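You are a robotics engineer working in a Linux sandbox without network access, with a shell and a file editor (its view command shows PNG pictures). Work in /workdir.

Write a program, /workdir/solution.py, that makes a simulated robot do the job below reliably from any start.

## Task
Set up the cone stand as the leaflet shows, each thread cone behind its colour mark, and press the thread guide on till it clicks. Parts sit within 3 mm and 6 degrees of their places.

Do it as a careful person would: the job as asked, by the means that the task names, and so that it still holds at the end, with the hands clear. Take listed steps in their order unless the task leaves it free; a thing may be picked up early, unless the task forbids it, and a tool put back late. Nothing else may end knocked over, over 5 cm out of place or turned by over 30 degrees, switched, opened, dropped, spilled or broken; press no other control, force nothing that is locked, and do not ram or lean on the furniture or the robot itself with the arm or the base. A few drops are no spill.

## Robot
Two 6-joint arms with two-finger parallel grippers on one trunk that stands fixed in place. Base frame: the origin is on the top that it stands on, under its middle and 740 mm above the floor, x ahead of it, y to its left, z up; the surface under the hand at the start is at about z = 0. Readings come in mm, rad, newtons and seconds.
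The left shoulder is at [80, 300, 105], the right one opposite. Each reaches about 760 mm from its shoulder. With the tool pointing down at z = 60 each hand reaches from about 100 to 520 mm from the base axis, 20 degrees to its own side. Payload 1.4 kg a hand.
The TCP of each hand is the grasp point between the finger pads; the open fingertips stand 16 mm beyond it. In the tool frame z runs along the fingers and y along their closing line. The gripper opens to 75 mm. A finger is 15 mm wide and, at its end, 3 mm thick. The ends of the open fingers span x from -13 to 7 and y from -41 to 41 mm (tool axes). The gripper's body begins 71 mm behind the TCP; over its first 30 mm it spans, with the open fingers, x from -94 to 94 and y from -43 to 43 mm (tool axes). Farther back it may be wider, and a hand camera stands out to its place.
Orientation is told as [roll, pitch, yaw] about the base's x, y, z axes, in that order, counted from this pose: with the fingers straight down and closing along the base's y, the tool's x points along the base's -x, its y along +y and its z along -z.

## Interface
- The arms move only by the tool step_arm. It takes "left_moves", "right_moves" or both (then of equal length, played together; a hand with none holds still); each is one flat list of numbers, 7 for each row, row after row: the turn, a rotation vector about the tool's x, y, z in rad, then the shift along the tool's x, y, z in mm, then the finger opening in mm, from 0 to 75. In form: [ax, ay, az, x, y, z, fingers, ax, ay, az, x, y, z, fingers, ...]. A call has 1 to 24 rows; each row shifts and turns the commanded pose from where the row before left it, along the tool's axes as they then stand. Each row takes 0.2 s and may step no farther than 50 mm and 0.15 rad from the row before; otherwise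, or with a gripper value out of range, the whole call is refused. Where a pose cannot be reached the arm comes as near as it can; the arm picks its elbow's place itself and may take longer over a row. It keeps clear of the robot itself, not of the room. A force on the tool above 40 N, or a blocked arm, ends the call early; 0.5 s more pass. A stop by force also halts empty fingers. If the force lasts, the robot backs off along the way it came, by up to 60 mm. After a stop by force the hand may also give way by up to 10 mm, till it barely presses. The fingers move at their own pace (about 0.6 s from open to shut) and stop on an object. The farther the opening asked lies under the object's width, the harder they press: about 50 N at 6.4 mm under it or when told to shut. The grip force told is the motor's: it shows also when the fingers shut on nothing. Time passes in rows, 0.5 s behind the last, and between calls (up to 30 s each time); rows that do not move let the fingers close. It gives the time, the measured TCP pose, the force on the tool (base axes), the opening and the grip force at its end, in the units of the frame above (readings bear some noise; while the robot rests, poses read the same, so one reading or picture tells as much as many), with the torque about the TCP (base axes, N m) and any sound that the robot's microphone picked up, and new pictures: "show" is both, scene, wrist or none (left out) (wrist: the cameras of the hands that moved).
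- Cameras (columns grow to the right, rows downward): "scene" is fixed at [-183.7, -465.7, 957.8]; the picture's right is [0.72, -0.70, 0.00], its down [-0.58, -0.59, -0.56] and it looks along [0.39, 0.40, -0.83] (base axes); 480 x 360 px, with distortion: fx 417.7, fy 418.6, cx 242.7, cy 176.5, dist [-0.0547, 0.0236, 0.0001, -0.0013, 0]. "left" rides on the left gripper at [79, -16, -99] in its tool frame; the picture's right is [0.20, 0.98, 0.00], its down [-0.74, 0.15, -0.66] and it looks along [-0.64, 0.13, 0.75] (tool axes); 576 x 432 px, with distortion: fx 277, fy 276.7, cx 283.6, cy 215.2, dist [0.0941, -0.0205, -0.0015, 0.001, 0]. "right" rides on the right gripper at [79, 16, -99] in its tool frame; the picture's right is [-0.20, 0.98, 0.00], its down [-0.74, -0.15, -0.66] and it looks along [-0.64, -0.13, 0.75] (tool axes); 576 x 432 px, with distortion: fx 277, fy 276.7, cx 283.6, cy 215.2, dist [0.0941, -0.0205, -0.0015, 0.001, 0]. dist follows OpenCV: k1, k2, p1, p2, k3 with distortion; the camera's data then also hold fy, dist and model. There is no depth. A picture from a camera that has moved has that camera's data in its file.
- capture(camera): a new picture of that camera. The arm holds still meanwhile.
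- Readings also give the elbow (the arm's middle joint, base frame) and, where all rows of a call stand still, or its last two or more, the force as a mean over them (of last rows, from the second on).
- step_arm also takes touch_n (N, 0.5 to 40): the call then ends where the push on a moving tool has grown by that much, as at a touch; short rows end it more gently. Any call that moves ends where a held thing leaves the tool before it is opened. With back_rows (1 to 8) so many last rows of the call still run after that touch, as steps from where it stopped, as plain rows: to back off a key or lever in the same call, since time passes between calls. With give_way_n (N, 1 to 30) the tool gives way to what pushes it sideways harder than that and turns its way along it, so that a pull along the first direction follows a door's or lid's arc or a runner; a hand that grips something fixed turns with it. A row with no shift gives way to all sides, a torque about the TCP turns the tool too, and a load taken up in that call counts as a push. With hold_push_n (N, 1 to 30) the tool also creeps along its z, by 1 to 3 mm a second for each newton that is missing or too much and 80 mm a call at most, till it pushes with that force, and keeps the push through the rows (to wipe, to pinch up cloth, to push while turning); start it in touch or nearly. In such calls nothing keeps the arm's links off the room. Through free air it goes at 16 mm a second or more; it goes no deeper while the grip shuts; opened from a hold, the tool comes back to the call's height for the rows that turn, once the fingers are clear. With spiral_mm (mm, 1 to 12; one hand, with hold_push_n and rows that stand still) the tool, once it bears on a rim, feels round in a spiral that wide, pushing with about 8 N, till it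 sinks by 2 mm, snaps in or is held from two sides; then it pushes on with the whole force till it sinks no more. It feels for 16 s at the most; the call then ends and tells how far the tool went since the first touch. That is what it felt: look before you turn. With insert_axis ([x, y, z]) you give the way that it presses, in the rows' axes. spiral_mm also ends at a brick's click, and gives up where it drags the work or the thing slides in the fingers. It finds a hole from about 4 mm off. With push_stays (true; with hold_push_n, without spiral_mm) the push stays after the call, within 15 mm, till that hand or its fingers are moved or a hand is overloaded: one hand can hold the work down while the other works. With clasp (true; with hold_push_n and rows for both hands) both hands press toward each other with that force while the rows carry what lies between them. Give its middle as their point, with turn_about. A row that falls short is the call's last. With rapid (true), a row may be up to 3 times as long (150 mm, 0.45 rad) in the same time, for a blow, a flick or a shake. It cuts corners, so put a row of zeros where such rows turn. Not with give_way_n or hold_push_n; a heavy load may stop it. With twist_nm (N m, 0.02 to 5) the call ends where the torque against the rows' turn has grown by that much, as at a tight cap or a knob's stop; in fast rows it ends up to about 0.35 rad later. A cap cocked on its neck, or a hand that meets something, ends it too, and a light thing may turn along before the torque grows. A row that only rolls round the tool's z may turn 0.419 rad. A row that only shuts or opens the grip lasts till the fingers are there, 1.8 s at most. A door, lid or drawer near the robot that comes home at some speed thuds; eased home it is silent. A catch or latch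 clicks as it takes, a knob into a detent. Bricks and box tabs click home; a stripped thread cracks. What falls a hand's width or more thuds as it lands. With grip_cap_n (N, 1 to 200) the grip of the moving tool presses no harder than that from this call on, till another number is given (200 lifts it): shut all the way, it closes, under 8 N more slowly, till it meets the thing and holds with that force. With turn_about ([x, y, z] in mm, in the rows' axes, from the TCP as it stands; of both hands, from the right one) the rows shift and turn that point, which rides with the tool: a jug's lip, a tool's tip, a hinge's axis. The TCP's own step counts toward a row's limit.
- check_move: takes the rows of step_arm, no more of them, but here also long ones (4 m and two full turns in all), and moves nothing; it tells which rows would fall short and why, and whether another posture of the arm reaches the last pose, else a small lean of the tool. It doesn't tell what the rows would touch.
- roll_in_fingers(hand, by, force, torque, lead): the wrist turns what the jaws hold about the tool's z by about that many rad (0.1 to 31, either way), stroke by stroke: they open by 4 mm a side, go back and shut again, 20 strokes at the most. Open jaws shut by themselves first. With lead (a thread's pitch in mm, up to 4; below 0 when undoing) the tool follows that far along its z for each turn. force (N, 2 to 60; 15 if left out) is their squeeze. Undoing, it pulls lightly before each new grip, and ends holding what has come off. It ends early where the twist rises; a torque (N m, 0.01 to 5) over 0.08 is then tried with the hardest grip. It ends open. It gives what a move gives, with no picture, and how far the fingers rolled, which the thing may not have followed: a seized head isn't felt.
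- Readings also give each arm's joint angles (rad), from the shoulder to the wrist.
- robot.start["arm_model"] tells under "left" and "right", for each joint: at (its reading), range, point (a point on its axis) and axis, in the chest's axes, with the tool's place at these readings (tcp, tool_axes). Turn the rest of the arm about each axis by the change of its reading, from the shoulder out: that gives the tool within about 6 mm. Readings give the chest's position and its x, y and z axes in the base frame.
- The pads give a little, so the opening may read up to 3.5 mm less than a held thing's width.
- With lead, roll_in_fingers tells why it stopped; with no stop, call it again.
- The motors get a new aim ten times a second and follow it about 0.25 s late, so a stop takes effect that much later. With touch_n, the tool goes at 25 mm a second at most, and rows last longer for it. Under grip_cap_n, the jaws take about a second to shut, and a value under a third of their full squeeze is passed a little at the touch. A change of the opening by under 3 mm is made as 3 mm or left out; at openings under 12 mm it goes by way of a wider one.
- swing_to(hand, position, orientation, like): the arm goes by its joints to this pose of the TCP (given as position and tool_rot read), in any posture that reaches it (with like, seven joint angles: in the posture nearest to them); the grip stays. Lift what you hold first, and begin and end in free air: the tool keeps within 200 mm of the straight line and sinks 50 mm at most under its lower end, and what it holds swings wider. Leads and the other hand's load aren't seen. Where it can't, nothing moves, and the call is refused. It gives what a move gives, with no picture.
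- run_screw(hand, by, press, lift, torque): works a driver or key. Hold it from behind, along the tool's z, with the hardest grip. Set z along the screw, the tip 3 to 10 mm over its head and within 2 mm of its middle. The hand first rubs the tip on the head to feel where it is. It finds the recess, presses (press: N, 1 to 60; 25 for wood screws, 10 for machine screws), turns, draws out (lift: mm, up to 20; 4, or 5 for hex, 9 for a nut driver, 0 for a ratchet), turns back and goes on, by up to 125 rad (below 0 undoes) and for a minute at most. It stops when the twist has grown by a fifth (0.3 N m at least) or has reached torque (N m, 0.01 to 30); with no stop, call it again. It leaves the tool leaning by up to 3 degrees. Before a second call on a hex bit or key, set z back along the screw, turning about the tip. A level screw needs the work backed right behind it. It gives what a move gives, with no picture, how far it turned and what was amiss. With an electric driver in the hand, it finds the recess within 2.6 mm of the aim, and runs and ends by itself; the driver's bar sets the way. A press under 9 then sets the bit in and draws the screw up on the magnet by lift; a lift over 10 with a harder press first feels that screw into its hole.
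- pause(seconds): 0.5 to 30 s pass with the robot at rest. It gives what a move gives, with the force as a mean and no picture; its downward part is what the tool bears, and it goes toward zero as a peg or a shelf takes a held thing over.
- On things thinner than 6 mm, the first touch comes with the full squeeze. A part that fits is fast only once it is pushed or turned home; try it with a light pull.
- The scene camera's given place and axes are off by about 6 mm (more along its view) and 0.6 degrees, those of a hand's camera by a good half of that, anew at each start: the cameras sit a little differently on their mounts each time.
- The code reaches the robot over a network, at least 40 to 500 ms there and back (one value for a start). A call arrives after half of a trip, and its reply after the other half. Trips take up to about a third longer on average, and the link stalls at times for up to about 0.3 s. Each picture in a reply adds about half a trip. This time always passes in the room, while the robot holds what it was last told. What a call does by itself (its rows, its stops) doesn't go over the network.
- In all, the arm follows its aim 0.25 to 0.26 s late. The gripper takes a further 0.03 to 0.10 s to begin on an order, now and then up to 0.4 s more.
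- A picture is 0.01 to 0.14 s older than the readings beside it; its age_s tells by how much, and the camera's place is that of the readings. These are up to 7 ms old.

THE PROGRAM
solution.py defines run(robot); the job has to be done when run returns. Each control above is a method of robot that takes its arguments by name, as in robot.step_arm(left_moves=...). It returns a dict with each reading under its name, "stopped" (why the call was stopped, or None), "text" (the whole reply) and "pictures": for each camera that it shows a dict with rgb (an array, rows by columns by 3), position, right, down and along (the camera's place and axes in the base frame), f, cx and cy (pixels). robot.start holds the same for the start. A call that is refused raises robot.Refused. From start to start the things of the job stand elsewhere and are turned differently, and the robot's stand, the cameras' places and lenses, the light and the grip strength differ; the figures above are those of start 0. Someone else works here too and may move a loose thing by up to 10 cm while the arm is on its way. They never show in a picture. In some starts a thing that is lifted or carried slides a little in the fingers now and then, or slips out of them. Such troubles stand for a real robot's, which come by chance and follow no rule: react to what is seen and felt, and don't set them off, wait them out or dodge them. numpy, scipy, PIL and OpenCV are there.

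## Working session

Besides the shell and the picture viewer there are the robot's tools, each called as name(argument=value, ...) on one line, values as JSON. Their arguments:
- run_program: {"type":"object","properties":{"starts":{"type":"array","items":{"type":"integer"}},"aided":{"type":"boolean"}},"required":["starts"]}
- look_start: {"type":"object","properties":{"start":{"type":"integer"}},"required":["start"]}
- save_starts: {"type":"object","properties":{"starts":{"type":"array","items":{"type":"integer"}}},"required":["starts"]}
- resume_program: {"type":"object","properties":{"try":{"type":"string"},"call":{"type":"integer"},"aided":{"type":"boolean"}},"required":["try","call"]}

Start 0 reads:
clock: 0.0
left_position: [398.2, 296.8, 113.4]
left_tool_rot: [-0.003, 0.018, 0.0]
left_force: [1.0, 0.6, -0.1]
left_ft_torque: [0.04, -0.01, -0.05]
left_opening: 75.2
left_gripper_force: 0.0
left_joint angles: [0.007, 0.449, 0.0, 1.323, 1.388, 1.567, 0.007]
left_elbow: [194.0, 299.0, 342.7]
right_position: [397.8, -297.5, 120.1]
right_tool_rot: [0.002, 0.03, -0.002]
right_force: [0.0, 0.2, -1.1]
right_ft_torque: [-0.03, -0.04, -0.02]
right_opening: 75.2
right_gripper_force: 0.1
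right_joint angles: [0.005, 0.461, 0.0, 1.281, 1.429, 1.569, 0.007]
right_elbow: [196.9, -298.8, 342.1]
chest position: [-0.1, 0.0, 104.9]
chest axes: [[1.0, 0.0, 0.0], [0.0, 1.0, 0.0], [0.0, 0.0, 1.0]]
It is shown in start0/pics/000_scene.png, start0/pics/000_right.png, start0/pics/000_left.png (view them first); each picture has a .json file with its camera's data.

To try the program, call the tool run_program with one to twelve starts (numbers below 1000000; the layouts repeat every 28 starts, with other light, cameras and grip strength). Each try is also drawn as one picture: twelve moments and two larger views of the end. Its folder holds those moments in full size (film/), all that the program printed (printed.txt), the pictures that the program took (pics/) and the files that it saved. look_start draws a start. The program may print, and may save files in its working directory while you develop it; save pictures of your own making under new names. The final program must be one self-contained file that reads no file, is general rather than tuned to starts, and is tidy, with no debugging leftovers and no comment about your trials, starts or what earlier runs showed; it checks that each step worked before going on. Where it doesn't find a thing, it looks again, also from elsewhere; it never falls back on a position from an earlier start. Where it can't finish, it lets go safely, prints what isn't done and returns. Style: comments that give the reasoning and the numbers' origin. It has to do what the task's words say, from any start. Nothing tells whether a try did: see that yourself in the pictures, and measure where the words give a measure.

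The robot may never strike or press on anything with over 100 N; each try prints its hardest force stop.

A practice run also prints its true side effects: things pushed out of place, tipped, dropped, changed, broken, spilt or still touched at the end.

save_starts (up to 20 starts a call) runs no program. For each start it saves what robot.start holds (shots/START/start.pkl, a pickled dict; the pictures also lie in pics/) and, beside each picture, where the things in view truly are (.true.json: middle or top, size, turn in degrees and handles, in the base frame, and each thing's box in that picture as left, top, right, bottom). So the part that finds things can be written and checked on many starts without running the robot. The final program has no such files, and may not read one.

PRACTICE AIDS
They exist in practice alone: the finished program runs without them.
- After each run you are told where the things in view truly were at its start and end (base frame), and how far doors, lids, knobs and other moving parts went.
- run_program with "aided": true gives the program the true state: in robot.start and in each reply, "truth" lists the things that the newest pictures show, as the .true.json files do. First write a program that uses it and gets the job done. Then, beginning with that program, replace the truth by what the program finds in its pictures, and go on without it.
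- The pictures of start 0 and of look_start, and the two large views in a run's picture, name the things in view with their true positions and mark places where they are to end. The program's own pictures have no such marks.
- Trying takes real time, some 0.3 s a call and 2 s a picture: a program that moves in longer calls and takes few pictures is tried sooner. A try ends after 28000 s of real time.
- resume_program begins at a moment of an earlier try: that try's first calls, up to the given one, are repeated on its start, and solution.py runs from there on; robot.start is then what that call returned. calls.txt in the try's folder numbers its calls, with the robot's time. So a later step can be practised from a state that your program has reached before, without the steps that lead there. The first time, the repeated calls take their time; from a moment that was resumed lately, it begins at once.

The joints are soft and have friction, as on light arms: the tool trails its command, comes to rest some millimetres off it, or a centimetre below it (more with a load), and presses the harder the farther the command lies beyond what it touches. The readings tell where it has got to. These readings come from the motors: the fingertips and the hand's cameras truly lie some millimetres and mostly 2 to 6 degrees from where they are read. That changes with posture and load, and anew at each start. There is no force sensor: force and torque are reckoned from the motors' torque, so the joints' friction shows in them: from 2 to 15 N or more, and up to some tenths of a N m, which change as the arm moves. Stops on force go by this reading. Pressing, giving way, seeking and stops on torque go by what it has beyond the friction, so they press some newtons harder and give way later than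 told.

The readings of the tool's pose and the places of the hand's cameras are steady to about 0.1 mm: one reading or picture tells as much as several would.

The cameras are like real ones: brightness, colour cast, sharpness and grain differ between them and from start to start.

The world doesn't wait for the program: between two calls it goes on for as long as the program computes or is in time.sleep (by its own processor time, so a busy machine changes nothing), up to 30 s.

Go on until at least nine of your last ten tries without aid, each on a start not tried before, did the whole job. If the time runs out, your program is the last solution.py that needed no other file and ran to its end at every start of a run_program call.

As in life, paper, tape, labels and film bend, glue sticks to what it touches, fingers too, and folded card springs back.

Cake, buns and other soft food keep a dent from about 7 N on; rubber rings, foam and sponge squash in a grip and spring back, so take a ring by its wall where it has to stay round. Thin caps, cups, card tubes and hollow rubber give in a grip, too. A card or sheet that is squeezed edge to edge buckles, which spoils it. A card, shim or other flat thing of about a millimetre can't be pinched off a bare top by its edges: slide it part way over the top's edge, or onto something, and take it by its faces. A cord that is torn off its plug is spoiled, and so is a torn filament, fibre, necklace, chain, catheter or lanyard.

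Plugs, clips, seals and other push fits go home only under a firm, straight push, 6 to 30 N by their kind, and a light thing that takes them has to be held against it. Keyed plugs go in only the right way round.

```bash
cd /workdir; ls -laR . | head -50; cat start0/pics/*.json; nproc; free -g; python3 -c "import numpy, scipy, cv2, PIL; print(numpy.__version__, scipy.__version__, cv2.__version__, PIL.__version__)"; python3 --version
```

```text
.:
total 16
drwxr-xr-x  4 agent agent 4096 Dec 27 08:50 .
drwxr-xr-x 22 root  root  4096 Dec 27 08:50 ..
drwxr-xr-x  2 agent agent 4096 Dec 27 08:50 pics
drwxr-xr-x  3 agent agent 4096 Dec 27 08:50 start0

./pics:
total 8
drwxr-xr-x 2 agent agent 4096 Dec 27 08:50 .
drwxr-xr-x 4 agent agent 4096 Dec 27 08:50 ..

./start0:
total 12
drwxr-xr-x 3 agent agent 4096 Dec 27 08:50 .
drwxr-xr-x 4 agent agent 4096 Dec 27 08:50 ..
drwxr-xr-x 2 agent agent 4096 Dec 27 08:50 pics

./start0/pics:
total 864
drwxr-xr-x 2 agent agent   4096 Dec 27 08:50 .
drwxr-xr-x 3 agent agent   4096 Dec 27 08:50 ..
-rw-r--r-- 1 agent agent    273 Jan  1  1970 000_left.json
-rw-r--r-- 1 agent agent 271379 Jan  1  1970 000_left.png
-rw-r--r-- 1 agent agent    275 Jan  1  1970 000_right.json
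-rw-r--r-- 1 agent agent 307930 Jan  1  1970 000_right.png
-rw-r--r-- 1 agent agent    275 Jan  1  1970 000_scene.json
-rw-r--r-- 1 agent agent 276996 Jan  1  1970 000_scene.png
{"position": [320.2, 281.0, 214.2], "right": [-0.2054, 0.9787, -0.001], "down": [0.7499, 0.1581, 0.6424], "along": [0.6288, 0.1311, -0.7664], "f": 277.0, "cx": 283.6, "cy": 215.2, "fy": 276.7, "dist": [0.0941, -0.0205, -0.0015, 0.001, 0], "model": "radial", "age_s": 0.099}{"position": [322.2, -281.9, 221.3], "right": [0.2034, 0.979, -0.0056], "down": [0.7575, -0.1538, 0.6345], "along": [0.6204, -0.1332, -0.7729], "f": 277.0, "cx": 283.6, "cy": 215.2, "fy": 276.7, "dist": [0.0941, -0.0205, -0.0015, 0.001, 0], "model": "radial", "age_s": 0.107}{"position": [-183.7, -465.7, 957.8], "right": [0.717, -0.6971, 0.0], "down": [-0.5782, -0.5947, -0.5585], "along": [0.3893, 0.4004, -0.8295], "f": 417.7, "cx": 242.7, "cy": 176.5, "fy": 418.6, "dist": [-0.0547, 0.0236, 0.0001, -0.0013, 0], "model": "radial", "age_s": 0.109}2
               total        used        free      shared  buff/cache   available
Mem:               3           0           3           0           0           3
Swap:              0           0           0
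2.3.5 1.16.1 4.12.0 12.3.0
Python 3.13.15
```

View /workdir/start0/pics/000_scene.png

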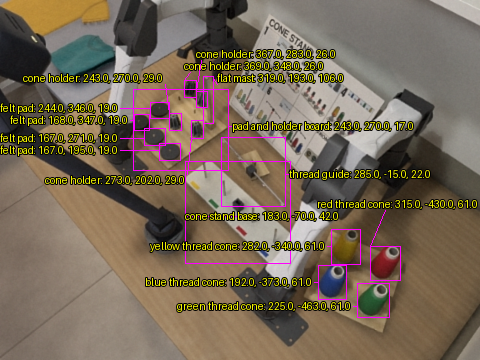

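View /workdir/start0/pics/000_right.png

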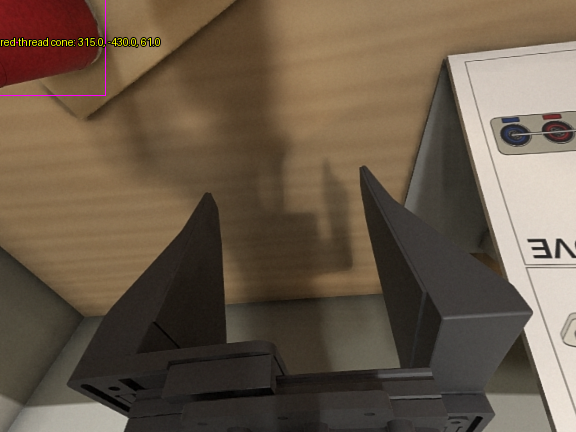

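View /workdir/start0/pics/000_left.png

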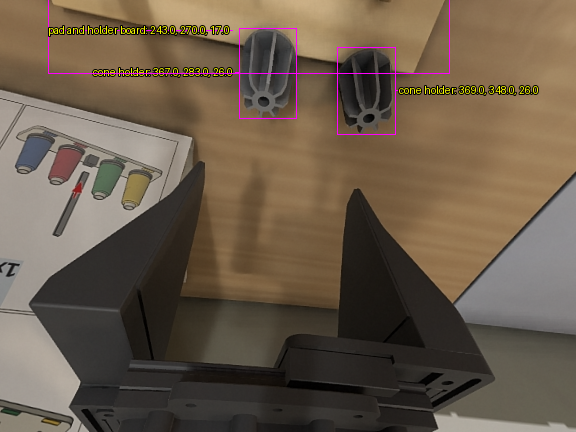

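save_starts(starts=[0,1,2,3,4,5,6,7,8,9,10,11,12,13,14,15,16,17,18,19])

```text
shots/0: start.pkl, pics/000_scene.true.json, pics/000_right.true.json, pics/000_left.true.json
shots/1: start.pkl, pics/000_scene.true.json, pics/000_right.true.json, pics/000_left.true.json
shots/2: start.pkl, pics/000_scene.true.json, pics/000_right.true.json, pics/000_left.true.json
shots/3: start.pkl, pics/000_scene.true.json, pics/000_right.true.json, pics/000_left.true.json
shots/4: start.pkl, pics/000_scene.true.json, pics/000_right.true.json, pics/000_left.true.json
shots/5: start.pkl, pics/000_scene.true.json, pics/000_right.true.json, pics/000_left.true.json
shots/6: start.pkl, pics/000_scene.true.json, pics/000_right.true.json, pics/000_left.true.json
shots/7: start.pkl, pics/000_scene.true.json, pics/000_right.true.json, pics/000_left.true.json
shots/8: start.pkl, pics/000_scene.true.json, pics/000_right.true.json, pics/000_left.true.json
shots/9: start.pkl, pics/000_scene.true.json, pics/000_right.true.json, pics/000_left.true.json
shots/10: start.pkl, pics/000_scene.true.json, pics/000_right.true.json, pics/000_left.true.json
shots/11: start.pkl, pics/000_scene.true.json, pics/000_right.true.json, pics/000_left.true.json
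shots/12: start.pkl, pics/000_scene.true.json, pics/000_right.true.json, pics/000_left.true.json
shots/13: start.pkl, pics/000_scene.true.json, pics/000_right.true.json, pics/000_left.true.json
shots/14: start.pkl, pics/000_scene.true.json, pics/000_right.true.json, pics/000_left.true.json
shots/15: start.pkl, pics/000_scene.true.json, pics/000_right.true.json, pics/000_left.true.json
shots/16: start.pkl, pics/000_scene.true.json, pics/000_right.true.json, pics/000_left.true.json
shots/17: start.pkl, pics/000_scene.true.json, pics/000_right.true.json, pics/000_left.true.json
shots/18: start.pkl, pics/000_scene.true.json, pics/000_right.true.json, pics/000_left.true.json
shots/19: start.pkl, pics/000_scene.true.json, pics/000_right.true.json, pics/000_left.true.json
```

look_start(start=1)

```text
clock: 0.0
left_position: [396.5, 296.8, 114.5]
left_tool_rot: [-0.003, 0.024, 0.0]
left_force: [-1.0, 0.1, -0.2]
left_ft_torque: [0.0, -0.02, 0.02]
left_opening: 75.0
left_gripper_force: 0.1
left_joint angles: [0.007, 0.449, 0.0, 1.319, 1.398, 1.567, 0.007]
left_elbow: [194.0, 299.0, 343.0]
right_position: [287.1, -441.4, 122.8]
right_tool_rot: [0.009, -0.007, -0.005]
right_force: [-0.3, 0.1, 0.3]
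right_ft_torque: [0.04, 0.01, 0.0]
right_opening: 75.0
right_gripper_force: 0.0
right_joint angles: [-0.487, 0.126, 0.0, 1.7, 1.314, 1.559, -0.483]
right_elbow: [107.1, -325.1, 367.1]
chest position: [-0.1, 0.0, 105.0]
chest axes: [[1.0, 0.0, 0.0], [0.0, 1.0, 0.0], [0.0, 0.0, 1.0]]
pictures: runs/002_start1/pics/000_scene.png, runs/002_start1/pics/000_right.png, runs/002_start1/pics/000_left.png
```

```bash
cd /workdir; ls shots/0 shots/0/pics; cat shots/0/pics/000_scene.true.json; echo; python3 -c "
import pickle
d=pickle.load(open('shots/0/start.pkl','rb'))
for k,v in d.items():
    if k=='pictures':
        for c,p in v.items(): print(c,{a:(b if a!='rgb' else b.shape) for a,b in p.items()})
    else: print(k,':',v)
"
```

```text
shots/0:
pics
start.pkl

shots/0/pics:
000_left.json
000_left.png
000_left.true.json
000_right.json
000_right.png
000_right.true.json
000_scene.json
000_scene.png
000_scene.true.json
{"time_s": 0.0, "things": [{"name": "cone stand base", "centre": [183.0, -70.0, 42.0], "size": [344.0, 96.0, 84.0], "yaw": -91.0, "tilt": 0, "foot_top_z": [0.0, 84.0], "box": [185, 161, 290, 263]}, {"name": "flat mast", "centre": [319.0, 193.0, 106.0], "size": [14.0, 8.0, 196.0], "yaw": -91.0, "tilt": 0, "foot_top_z": [8.0, 204.0], "box": [203, 76, 213, 123]}, {"name": "felt pad", "centre": [168.0, 347.0, 19.0], "size": [59.0, 59.0, 8.0], "yaw": -91.0, "tilt": 0, "foot_top_z": [15.0, 23.0], "box": [134, 114, 149, 130]}, {"name": "cone holder", "centre": [243.0, 270.0, 29.0], "size": [36.0, 36.0, 42.0], "yaw": -91.0, "tilt": 0, "foot_top_z": [8.0, 50.0], "box": [169, 113, 181, 130]}, {"name": "yellow thread cone", "centre": [282.0, -340.0, 61.0], "size": [54.0, 54.0, 106.0], "yaw": -70.0, "tilt": 0, "foot_top_z": [8.0, 114.0], "box": [331, 229, 360, 264]}, {"name":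 "felt pad", "centre": [167.0, 271.0, 19.0], "size": [59.0, 59.0, 8.0], "yaw": -91.0, "tilt": 0, "foot_top_z": [15.0, 23.0], "box": [144, 128, 165, 145]}, {"name": "cone holder", "centre": [273.0, 202.0, 29.0], "size": [36.0, 36.0, 42.0], "yaw": -118.0, "tilt": 0, "foot_top_z": [8.0, 50.0], "box": [191, 120, 203, 138]}, {"name": "green thread cone", "centre": [225.0, -463.0, 61.0], "size": [54.0, 54.0, 106.0], "yaw": -70.0, "tilt": 0, "foot_top_z": [8.0, 114.0], "box": [357, 283, 389, 317]}, {"name": "felt pad", "centre": [167.0, 195.0, 19.0], "size": [59.0, 59.0, 8.0], "yaw": -91.0, "tilt": 0, "foot_top_z": [15.0, 23.0], "box": [159, 143, 180, 160]}, {"name": "cone holder", "centre": [369.0, 348.0, 26.0], "size": [36.0, 36.0, 42.0], "yaw": -47.0, "tilt": 20, "foot_top_z": [-2.0, 54.0], "box": [184, 80, 196, 97]}, {"name": "red thread cone", "centre": [315.0, -430.0, 61.0], "size": [54.0, 54.0, 106.0], "yaw": -70.0, "tilt": 0, "foot_top_z": [8.0, 114.0], "box": [370, 246, 400, 280]}, {"name": "felt pad", "centre": [244.0, 346.0, 19.0], "size": [59.0, 59.0, 8.0], "yaw": -91.0, "tilt": 0, "foot_top_z": [15.0, 23.0], "box": [150, 102, 169, 118]}, {"name": "cone holder", "centre": [367.0, 283.0, 26.0], "size": [36.0, 36.0, 42.0], "yaw": -97.0, "tilt": 21, "foot_top_z": [-1.0, 53.0], "box": [196, 91, 207, 107]}, {"name": "blue thread cone", "centre": [192.0, -373.0, 61.0], "size": [54.0, 54.0, 106.0], "yaw": -70.0, "tilt": 0, "foot_top_z": [8.0, 114.0], "box": [318, 265, 346, 299]}, {"name": "thread guide", "centre": [285.0, -15.0, 22.0], "size": [280.0, 20.0, 27.0], "yaw": 83.0, "tilt": 0, "foot_top_z": [8.0, 35.0], "box": [221, 137, 285, 206]}, {"name": "pad and holder board", "centre": [243.0, 270.0, 17.0], "size": [224.0, 224.0, 34.0], "yaw": -91.0, "tilt": 0, "foot_top_z":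 [0.0, 34.0], "box": [133, 89, 228, 170]}]}
stopped : None
text : clock: 0.0
left_position: [398.2, 296.8, 113.4]
left_tool_rot: [-0.003, 0.018, 0.0]
left_force: [1.0, 0.6, -0.1]
left_ft_torque: [0.04, -0.01, -0.05]
left_opening: 75.2
left_gripper_force: 0.0
left_joint angles: [0.007, 0.449, 0.0, 1.323, 1.388, 1.567, 0.007]
left_elbow: [194.0, 299.0, 342.7]
right_position: [397.8, -297.5, 120.1]
right_tool_rot: [0.002, 0.03, -0.002]
right_force: [0.0, 0.2, -1.1]
right_ft_torque: [-0.03, -0.04, -0.02]
right_opening: 75.2
right_gripper_force: 0.1
right_joint angles: [0.005, 0.461, 0.0, 1.281, 1.429, 1.569, 0.007]
right_elbow: [196.9, -298.8, 342.1]
chest position: [-0.1, 0.0, 104.9]
chest axes: [[1.0, 0.0, 0.0], [0.0, 1.0, 0.0], [0.0, 0.0, 1.0]]
clock : 0.0
left_position : [398.2, 296.8, 113.4]
left_tool_rot : [-0.003, 0.018, 0.0]
left_force : [1.0, 0.6, -0.1]
left_ft_torque : [0.04, -0.01, -0.05]
left_opening : 75.2
left_gripper_force : 0.0
left_joint angles : [0.007, 0.449, 0.0, 1.323, 1.388, 1.567, 0.007]
left_elbow : [194.0, 299.0, 342.7]
right_position : [397.8, -297.5, 120.1]
right_tool_rot : [0.002, 0.03, -0.002]
right_force : [0.0, 0.2, -1.1]
right_ft_torque : [-0.03, -0.04, -0.02]
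right_opening : 75.2
right_gripper_force : 0.1
right_joint angles : [0.005, 0.461, 0.0, 1.281, 1.429, 1.569, 0.007]
right_elbow : [196.9, -298.8, 342.1]
chest position : [-0.1, 0.0, 104.9]
chest axes : [[1.0, 0.0, 0.0], [0.0, 1.0, 0.0], [0.0, 0.0, 1.0]]
scene {'position': array([-183.7, -465.7,  957.8]), 'right': array([ 0.717 , -0.6971,  0.    ]), 'down': array([-0.5782, -0.5947, -0.5585]), 'along': array([ 0.3893,  0.4004, -0.8295]), 'f': 417.7, 'cx': 242.7, 'cy': 176.5, 'fy': 418.6, 'dist': array([-0.0547,  0.0236,  0.0001, -0.0013,  0.    ]), 'model': 'radial', 'age_s': 0.109, 'rgb': (360, 480, 3)}
right {'position': array([ 322.2, -281.9,  221.3]), 'right': array([ 0.2034,  0.979 , -0.0056]), 'down': array([ 0.7575, -0.1538,  0.6345]), 'along': array([ 0.6204, -0.1332, -0.7729]), 'f': 277.0, 'cx': 283.6, 'cy': 215.2, 'fy': 276.7, 'dist': array([ 0.0941, -0.0205, -0.0015,  0.001 ,  0.    ]), 'model': 'radial', 'age_s': 0.107, 'rgb': (432, 576, 3)}
left {'position': array([320.2, 281. , 214.2]), 'right': array([-0.2054,  0.9787, -0.001 ]), 'down': array([0.7499, 0.1581, 0.6424]), 'along': array([ 0.6288,  0.1311, -0.7664]), 'f': 277.0, 'cx': 283.6, 'cy': 215.2, 'fy': 276.7, 'dist': array([ 0.0941, -0.0205, -0.0015,  0.001 ,  0.    ]), 'model': 'radial', 'age_s': 0.099, 'rgb': (432, 576, 3)}
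arm_model : {'left': {'at': [0.00716, 0.44838, 0.0, 1.32348, 1.38736, 1.56765, 0.00785], 'range': [[-2.58309, 3.01942], [-1.53589, 2.05949], [0.0, 0.0], [0.03491, 3.05433], [-1.53589, 1.53589], [0.03491, 3.10669], [-2.05949, 2.05949]], 'point': [[60.0, 300.0, -40.9], [80.0, 299.8, 0.0], [80.0, 299.8, 0.0], [194.5, 299.0, 237.9], [446.5, 297.2, 247.8], [484.7, 297.0, 173.1], [444.6, 297.1, 138.5]], 'axis': [[0.0, 0.0, -1.0], [0.0071, 1.0, 0.0], [0.0, 0.0, 0.0], [0.0071, 1.0, 0.0], [0.0071, 1.0, 0.0], [0.9998, -0.0071, -0.0177], [0.0177, 0.0031, 0.9998]], 'slides': [False, False, False, False, False, False, False], 'tcp': [398.3, 296.7, 8.3], 'tool_axes': [[-0.9998, -0.0007, 0.0177], [-0.0007, 1.0, -0.0031], [-0.0177, -0.0031, -0.9998]]}, 'right': {'at': [0.00576, 0.46024, 0.0, 1.28107, 1.42925, 1.56853, 0.0075], 'range': [[-2.58309, 3.01942], [-1.53589, 2.05949], [0.0, 0.0], [0.03491, 3.05433], [-1.53589, 1.53589], [0.03491, 3.10669], [-2.05949, 2.05949]], 'point': [[60.0, -300.0, -40.9], [80.0, -299.9, 0.0], [80.0, -299.9, 0.0], [197.3, -299.2, 236.6], [448.9, -297.7, 254.1], [486.2, -297.5, 179.0], [445.7, -297.7, 144.8]], 'axis': [[0.0, 0.0, 1.0], [-0.0058, 1.0, 0.0], [0.0, 0.0, 0.0], [-0.0058, 1.0, 0.0], [-0.0058, 1.0, 0.0], [-0.9996, -0.0058, 0.029], [-0.029, 0.0021, -0.9996]], 'slides': [False, False, False, False, False, False, False], 'tcp': [397.9, -297.3, 15.2], 'tool_axes': [[-0.9996, 0.0017, 0.029], [0.0018, 1.0, 0.0021], [-0.029, 0.0021, -0.9996]]}}
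```

View /workdir/runs/002_start1/pics/000_scene.png

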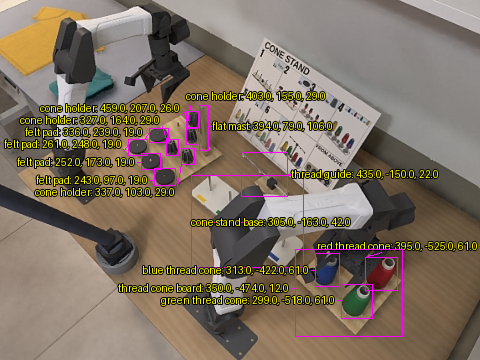

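```bash
cd /workdir; mkdir -p v; python3 -c "
from PIL import Image
import numpy as np
for k in range(0,20,4):
    ims=[Image.open(f'shots/{i}/pics/000_scene.png').resize((960,720),Image.LANCZOS) for i in range(k,k+4)]
    W=Image.new('RGB',(1920,1440))
    for j,im in enumerate(ims): W.paste(im,((j%2)*960,(j//2)*720))
    W.save(f'v/scenes{k}.png')
Image.open('shots/0/pics/000_scene.png').crop((110,10,420,340)).resize((1240,1320),Image.LANCZOS).save('v/s0.png')
"
python3 - <<'E'
import json,pickle
for s in range(20):
    t=json.load(open(f'/workdir/shots/{s}/pics/000_scene.true.json'))
    d=pickle.load(open(f'/workdir/shots/{s}/start.pkl','rb'))
    print('START',s,d['left_position'],d['right_position'],d['pictures']['scene']['position'])
    for x in sorted(t['things'],key=lambda x:x['name']):
        print('   ',x['name'],x['centre'],x['size'],x['yaw'],x['tilt'],x['foot_top_z'], {k:v for k,v in x.items() if k not in ('name','centre','size','yaw','tilt','foot_top_z','box')})
    if s>4: break
E
```

```text
START 0 [398.2, 296.8, 113.4] [397.8, -297.5, 120.1] [-183.7 -465.7  957.8]
    blue thread cone [192.0, -373.0, 61.0] [54.0, 54.0, 106.0] -70.0 0 [8.0, 114.0] {}
    cone holder [243.0, 270.0, 29.0] [36.0, 36.0, 42.0] -91.0 0 [8.0, 50.0] {}
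    cone holder [273.0, 202.0, 29.0] [36.0, 36.0, 42.0] -118.0 0 [8.0, 50.0] {}
    cone holder [369.0, 348.0, 26.0] [36.0, 36.0, 42.0] -47.0 20 [-2.0, 54.0] {}
    cone holder [367.0, 283.0, 26.0] [36.0, 36.0, 42.0] -97.0 21 [-1.0, 53.0] {}
    cone stand base [183.0, -70.0, 42.0] [344.0, 96.0, 84.0] -91.0 0 [0.0, 84.0] {}
    felt pad [168.0, 347.0, 19.0] [59.0, 59.0, 8.0] -91.0 0 [15.0, 23.0] {}
    felt pad [167.0, 271.0, 19.0] [59.0, 59.0, 8.0] -91.0 0 [15.0, 23.0] {}
    felt pad [167.0, 195.0, 19.0] [59.0, 59.0, 8.0] -91.0 0 [15.0, 23.0] {}
    felt pad [244.0, 346.0, 19.0] [59.0, 59.0, 8.0] -91.0 0 [15.0, 23.0] {}
    flat mast [319.0, 193.0, 106.0] [14.0, 8.0, 196.0] -91.0 0 [8.0, 204.0] {}
    green thread cone [225.0, -463.0, 61.0] [54.0, 54.0, 106.0] -70.0 0 [8.0, 114.0] {}
    pad and holder board [243.0, 270.0, 17.0] [224.0, 224.0, 34.0] -91.0 0 [0.0, 34.0] {}
    red thread cone [315.0, -430.0, 61.0] [54.0, 54.0, 106.0] -70.0 0 [8.0, 114.0] {}
    thread guide [285.0, -15.0, 22.0] [280.0, 20.0, 27.0] 83.0 0 [8.0, 35.0] {}
    yellow thread cone [282.0, -340.0, 61.0] [54.0, 54.0, 106.0] -70.0 0 [8.0, 114.0] {}
START 1 [396.5, 296.8, 114.5] [287.1, -441.4, 122.8] [ -95.  -507.8  918.3]
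    blue thread cone [313.0, -422.0, 61.0] [54.0, 54.0, 106.0] -127.0 0 [8.0, 114.0] {}
    cone holder [327.0, 164.0, 29.0] [36.0, 36.0, 42.0] -97.0 0 [8.0, 50.0] {}
    cone holder [337.0, 103.0, 29.0] [36.0, 36.0, 42.0] 144.0 0 [8.0, 50.0] {}
    cone holder [459.0, 207.0, 26.0] [36.0, 36.0, 42.0] 95.0 19 [-1.0, 52.0] {}
    cone holder [403.0, 155.0, 29.0] [36.0, 36.0, 42.0] -97.0 0 [8.0, 50.0] {}
    cone stand base [305.0, -163.0, 42.0] [344.0, 96.0, 84.0] -89.0 0 [0.0, 84.0] {}
    felt pad [261.0, 248.0, 19.0] [59.0, 59.0, 8.0] -97.0 0 [15.0, 23.0] {}
    felt pad [252.0, 173.0, 19.0] [59.0, 59.0, 8.0] -97.0 0 [15.0, 23.0] {}
    felt pad [243.0, 97.0, 19.0] [59.0, 59.0, 8.0] -97.0 0 [15.0, 23.0] {}
    felt pad [336.0, 239.0, 19.0] [59.0, 59.0, 8.0] -97.0 0 [15.0, 23.0] {}
    flat mast [394.0, 79.0, 106.0] [14.0, 8.0, 196.0] -97.0 0 [8.0, 204.0] {}
    green thread cone [299.0, -518.0, 61.0] [54.0, 54.0, 106.0] -94.0 0 [8.0, 114.0] {}
    red thread cone [395.0, -525.0, 61.0] [54.0, 54.0, 106.0] -94.0 0 [8.0, 114.0] {}
    thread cone board [350.0, -474.0, 12.0] [190.0, 190.0, 24.0] -94.0 0 [0.0, 24.0] {}
    thread guide [435.0, -150.0, 22.0] [280.0, 20.0, 27.0] -99.0 0 [9.0, 36.0] {}
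    yellow thread cone [402.0, -430.0, 61.0] [54.0, 54.0, 106.0] -94.0 0 [8.0, 114.0] {}
START 2 [397.6, 297.0, 112.6] [397.8, -297.0, 119.5] [-146.5 -180.4 1414.2]
    blue thread cone [297.0, -425.0, 61.0] [54.0, 54.0, 106.0] -98.0 0 [8.0, 114.0] {}
    cone holder [349.0, 166.0, 29.0] [36.0, 36.0, 42.0] -93.0 0 [8.0, 50.0] {}
    cone holder [381.0, 109.0, 29.0] [36.0, 36.0, 42.0] -66.0 0 [8.0, 50.0] {}
    cone holder [476.0, 282.0, 26.0] [36.0, 36.0, 42.0] 105.0 19 [-2.0, 53.0] {}
    cone holder [452.0, 154.0, 29.0] [36.0, 36.0, 42.0] 147.0 0 [8.0, 50.0] {}
    cone stand base [295.0, -176.0, 42.0] [344.0, 96.0, 84.0] -87.0 0 [0.0, 84.0] {}
    felt pad [277.0, 246.0, 19.0] [59.0, 59.0, 8.0] -93.0 0 [15.0, 23.0] {}
    felt pad [273.0, 170.0, 19.0] [59.0, 59.0, 8.0] -93.0 0 [15.0, 23.0] {}
    felt pad [269.0, 94.0, 19.0] [59.0, 59.0, 8.0] -93.0 0 [15.0, 23.0] {}
    felt pad [353.0, 242.0, 19.0] [59.0, 59.0, 8.0] -93.0 0 [15.0, 23.0] {}
    flat mast [421.0, 87.0, 106.0] [14.0, 8.0, 196.0] -93.0 0 [8.0, 204.0] {}
    green thread cone [284.0, -520.0, 61.0] [54.0, 54.0, 106.0] -98.0 0 [8.0, 114.0] {}
    pad and holder board [349.0, 166.0, 17.0] [224.0, 224.0, 34.0] -93.0 0 [0.0, 34.0] {}
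    red thread cone [379.0, -533.0, 61.0] [54.0, 54.0, 106.0] -98.0 0 [8.0, 114.0] {}
    thread guide [429.0, -129.0, 22.0] [280.0, 20.0, 27.0] -88.0 0 [9.0, 36.0] {}
    yellow thread cone [392.0, -438.0, 61.0] [54.0, 54.0, 106.0] -98.0 0 [8.0, 114.0] {}
START 3 [398.4, 296.9, 113.5] [386.4, -455.2, 120.4] [-182.5 -534.   886.2]
    blue thread cone [337.0, -398.0, 61.0] [54.0, 54.0, 106.0] -102.0 0 [8.0, 114.0] {}
    cone holder [334.0, 201.0, 29.0] [36.0, 36.0, 42.0] 92.0 0 [8.0, 50.0] {}
    cone holder [336.0, 148.0, 29.0] [36.0, 36.0, 42.0] -90.0 0 [8.0, 50.0] {}
    cone holder [441.0, 328.0, 29.0] [36.0, 36.0, 42.0] 139.0 0 [8.0, 50.0] {}
    cone holder [436.0, 187.0, 29.0] [36.0, 36.0, 42.0] 169.0 0 [8.0, 50.0] {}
    cone stand base [285.0, -120.0, 42.0] [344.0, 96.0, 84.0] -85.0 0 [0.0, 84.0] {}
    felt pad [261.0, 300.0, 19.0] [59.0, 59.0, 8.0] -90.0 0 [15.0, 23.0] {}
    felt pad [261.0, 224.0, 19.0] [59.0, 59.0, 8.0] -90.0 0 [15.0, 23.0] {}
    felt pad [260.0, 148.0, 19.0] [59.0, 59.0, 8.0] -90.0 0 [15.0, 23.0] {}
    felt pad [337.0, 300.0, 19.0] [59.0, 59.0, 8.0] -90.0 0 [15.0, 23.0] {}
    flat mast [412.0, 147.0, 106.0] [14.0, 8.0, 196.0] -90.0 0 [8.0, 204.0] {}
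    green thread cone [316.0, -492.0, 61.0] [54.0, 54.0, 106.0] -102.0 0 [8.0, 114.0] {}
    red thread cone [410.0, -512.0, 61.0] [54.0, 54.0, 106.0] -102.0 0 [8.0, 114.0] {}
    thread cone board [373.0, -455.0, 12.0] [190.0, 190.0, 24.0] -102.0 0 [0.0, 24.0] {}
    thread guide [410.0, -69.0, 22.0] [280.0, 20.0, 27.0] -88.0 0 [8.0, 35.0] {}
    yellow thread cone [431.0, -419.0, 61.0] [54.0, 54.0, 106.0] -102.0 0 [8.0, 114.0] {}
START 4 [398.1, 296.7, 113.9] [287.0, -439.8, 122.0] [  69.6  130.4 1049.6]
    blue thread cone [282.0, -446.0, 61.0] [54.0, 54.0, 106.0] -69.0 0 [8.0, 114.0] {}
    cone holder [345.0, 170.0, 29.0] [36.0, 36.0, 42.0] -90.0 0 [8.0, 50.0] {}
    cone holder [375.0, 80.0, 29.0] [36.0, 36.0, 42.0] 28.0 0 [8.0, 50.0] {}
    cone holder [438.0, 257.0, 29.0] [36.0, 36.0, 42.0] -6.0 0 [8.0, 50.0] {}
    cone holder [438.0, 156.0, 29.0] [36.0, 36.0, 42.0] 16.0 0 [8.0, 50.0] {}
    cone stand base [279.0, -157.0, 42.0] [344.0, 96.0, 84.0] -89.0 0 [0.0, 84.0] {}
    felt pad [269.0, 246.0, 19.0] [59.0, 59.0, 8.0] -90.0 0 [15.0, 23.0] {}
    felt pad [269.0, 170.0, 19.0] [59.0, 59.0, 8.0] -90.0 0 [15.0, 23.0] {}
    felt pad [268.0, 94.0, 19.0] [59.0, 59.0, 8.0] -90.0 0 [15.0, 23.0] {}
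    felt pad [345.0, 246.0, 19.0] [59.0, 59.0, 8.0] -90.0 0 [15.0, 23.0] {}
    flat mast [420.0, 94.0, 106.0] [14.0, 8.0, 196.0] -90.0 0 [8.0, 204.0] {}
    green thread cone [316.0, -543.0, 61.0] [54.0, 54.0, 106.0] -69.0 0 [8.0, 114.0] {}
    red thread cone [406.0, -509.0, 61.0] [54.0, 54.0, 106.0] -69.0 0 [8.0, 114.0] {}
    thread cone board [344.0, -481.0, 12.0] [190.0, 190.0, 24.0] -69.0 0 [0.0, 24.0] {}
    thread guide [398.0, -95.0, 21.0] [280.0, 20.0, 27.0] -109.0 7 [-10.0, 51.0] {}
    yellow thread cone [372.0, -419.0, 61.0] [54.0, 54.0, 106.0] -69.0 0 [8.0, 114.0] {}
START 5 [397.3, 296.9, 112.2] [398.2, -296.7, 119.3] [-243.   991.8 1402.1]
    blue thread cone [321.0, -347.0, 61.0] [54.0, 54.0, 106.0] -114.0 0 [8.0, 114.0] {}
    cone holder [349.0, 225.0, 29.0] [36.0, 36.0, 42.0] -90.0 0 [8.0, 50.0] {}
    cone holder [349.0, 149.0, 29.0] [36.0, 36.0, 42.0] -90.0 0 [8.0, 50.0] {}
    cone holder [458.0, 352.0, 25.0] [36.0, 36.0, 42.0] -96.0 17 [0.0, 51.0] {}
    cone holder [403.0, 195.0, 29.0] [36.0, 36.0, 42.0] 87.0 0 [8.0, 50.0] {}
    cone stand base [287.0, -84.0, 42.0] [344.0, 96.0, 84.0] -94.0 0 [0.0, 84.0] {}
    felt pad [273.0, 301.0, 19.0] [59.0, 59.0, 8.0] -90.0 0 [15.0, 23.0] {}
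    felt pad [273.0, 225.0, 19.0] [59.0, 59.0, 8.0] -90.0 0 [15.0, 23.0] {}
    felt pad [349.0, 301.0, 19.0] [59.0, 59.0, 8.0] -90.0 0 [15.0, 23.0] {}
    flat mast [425.0, 149.0, 106.0] [14.0, 8.0, 196.0] -90.0 0 [8.0, 204.0] {}
    green thread cone [283.0, -435.0, 61.0] [54.0, 54.0, 106.0] -114.0 0 [8.0, 114.0] {}
    pad and holder board [349.0, 225.0, 17.0] [224.0, 224.0, 34.0] -90.0 0 [0.0, 34.0] {}
    red thread cone [370.0, -474.0, 61.0] [54.0, 54.0, 106.0] -114.0 0 [8.0, 114.0] {}
    thread cone board [346.0, -411.0, 12.0] [190.0, 190.0, 24.0] -114.0 0 [0.0, 24.0] {}
    thread guide [403.0, -81.0, 22.0] [280.0, 20.0, 27.0] -82.0 0 [8.0, 35.0] {}
    yellow thread cone [409.0, -386.0, 61.0] [54.0, 54.0, 106.0] -114.0 0 [8.0, 114.0] {}
```

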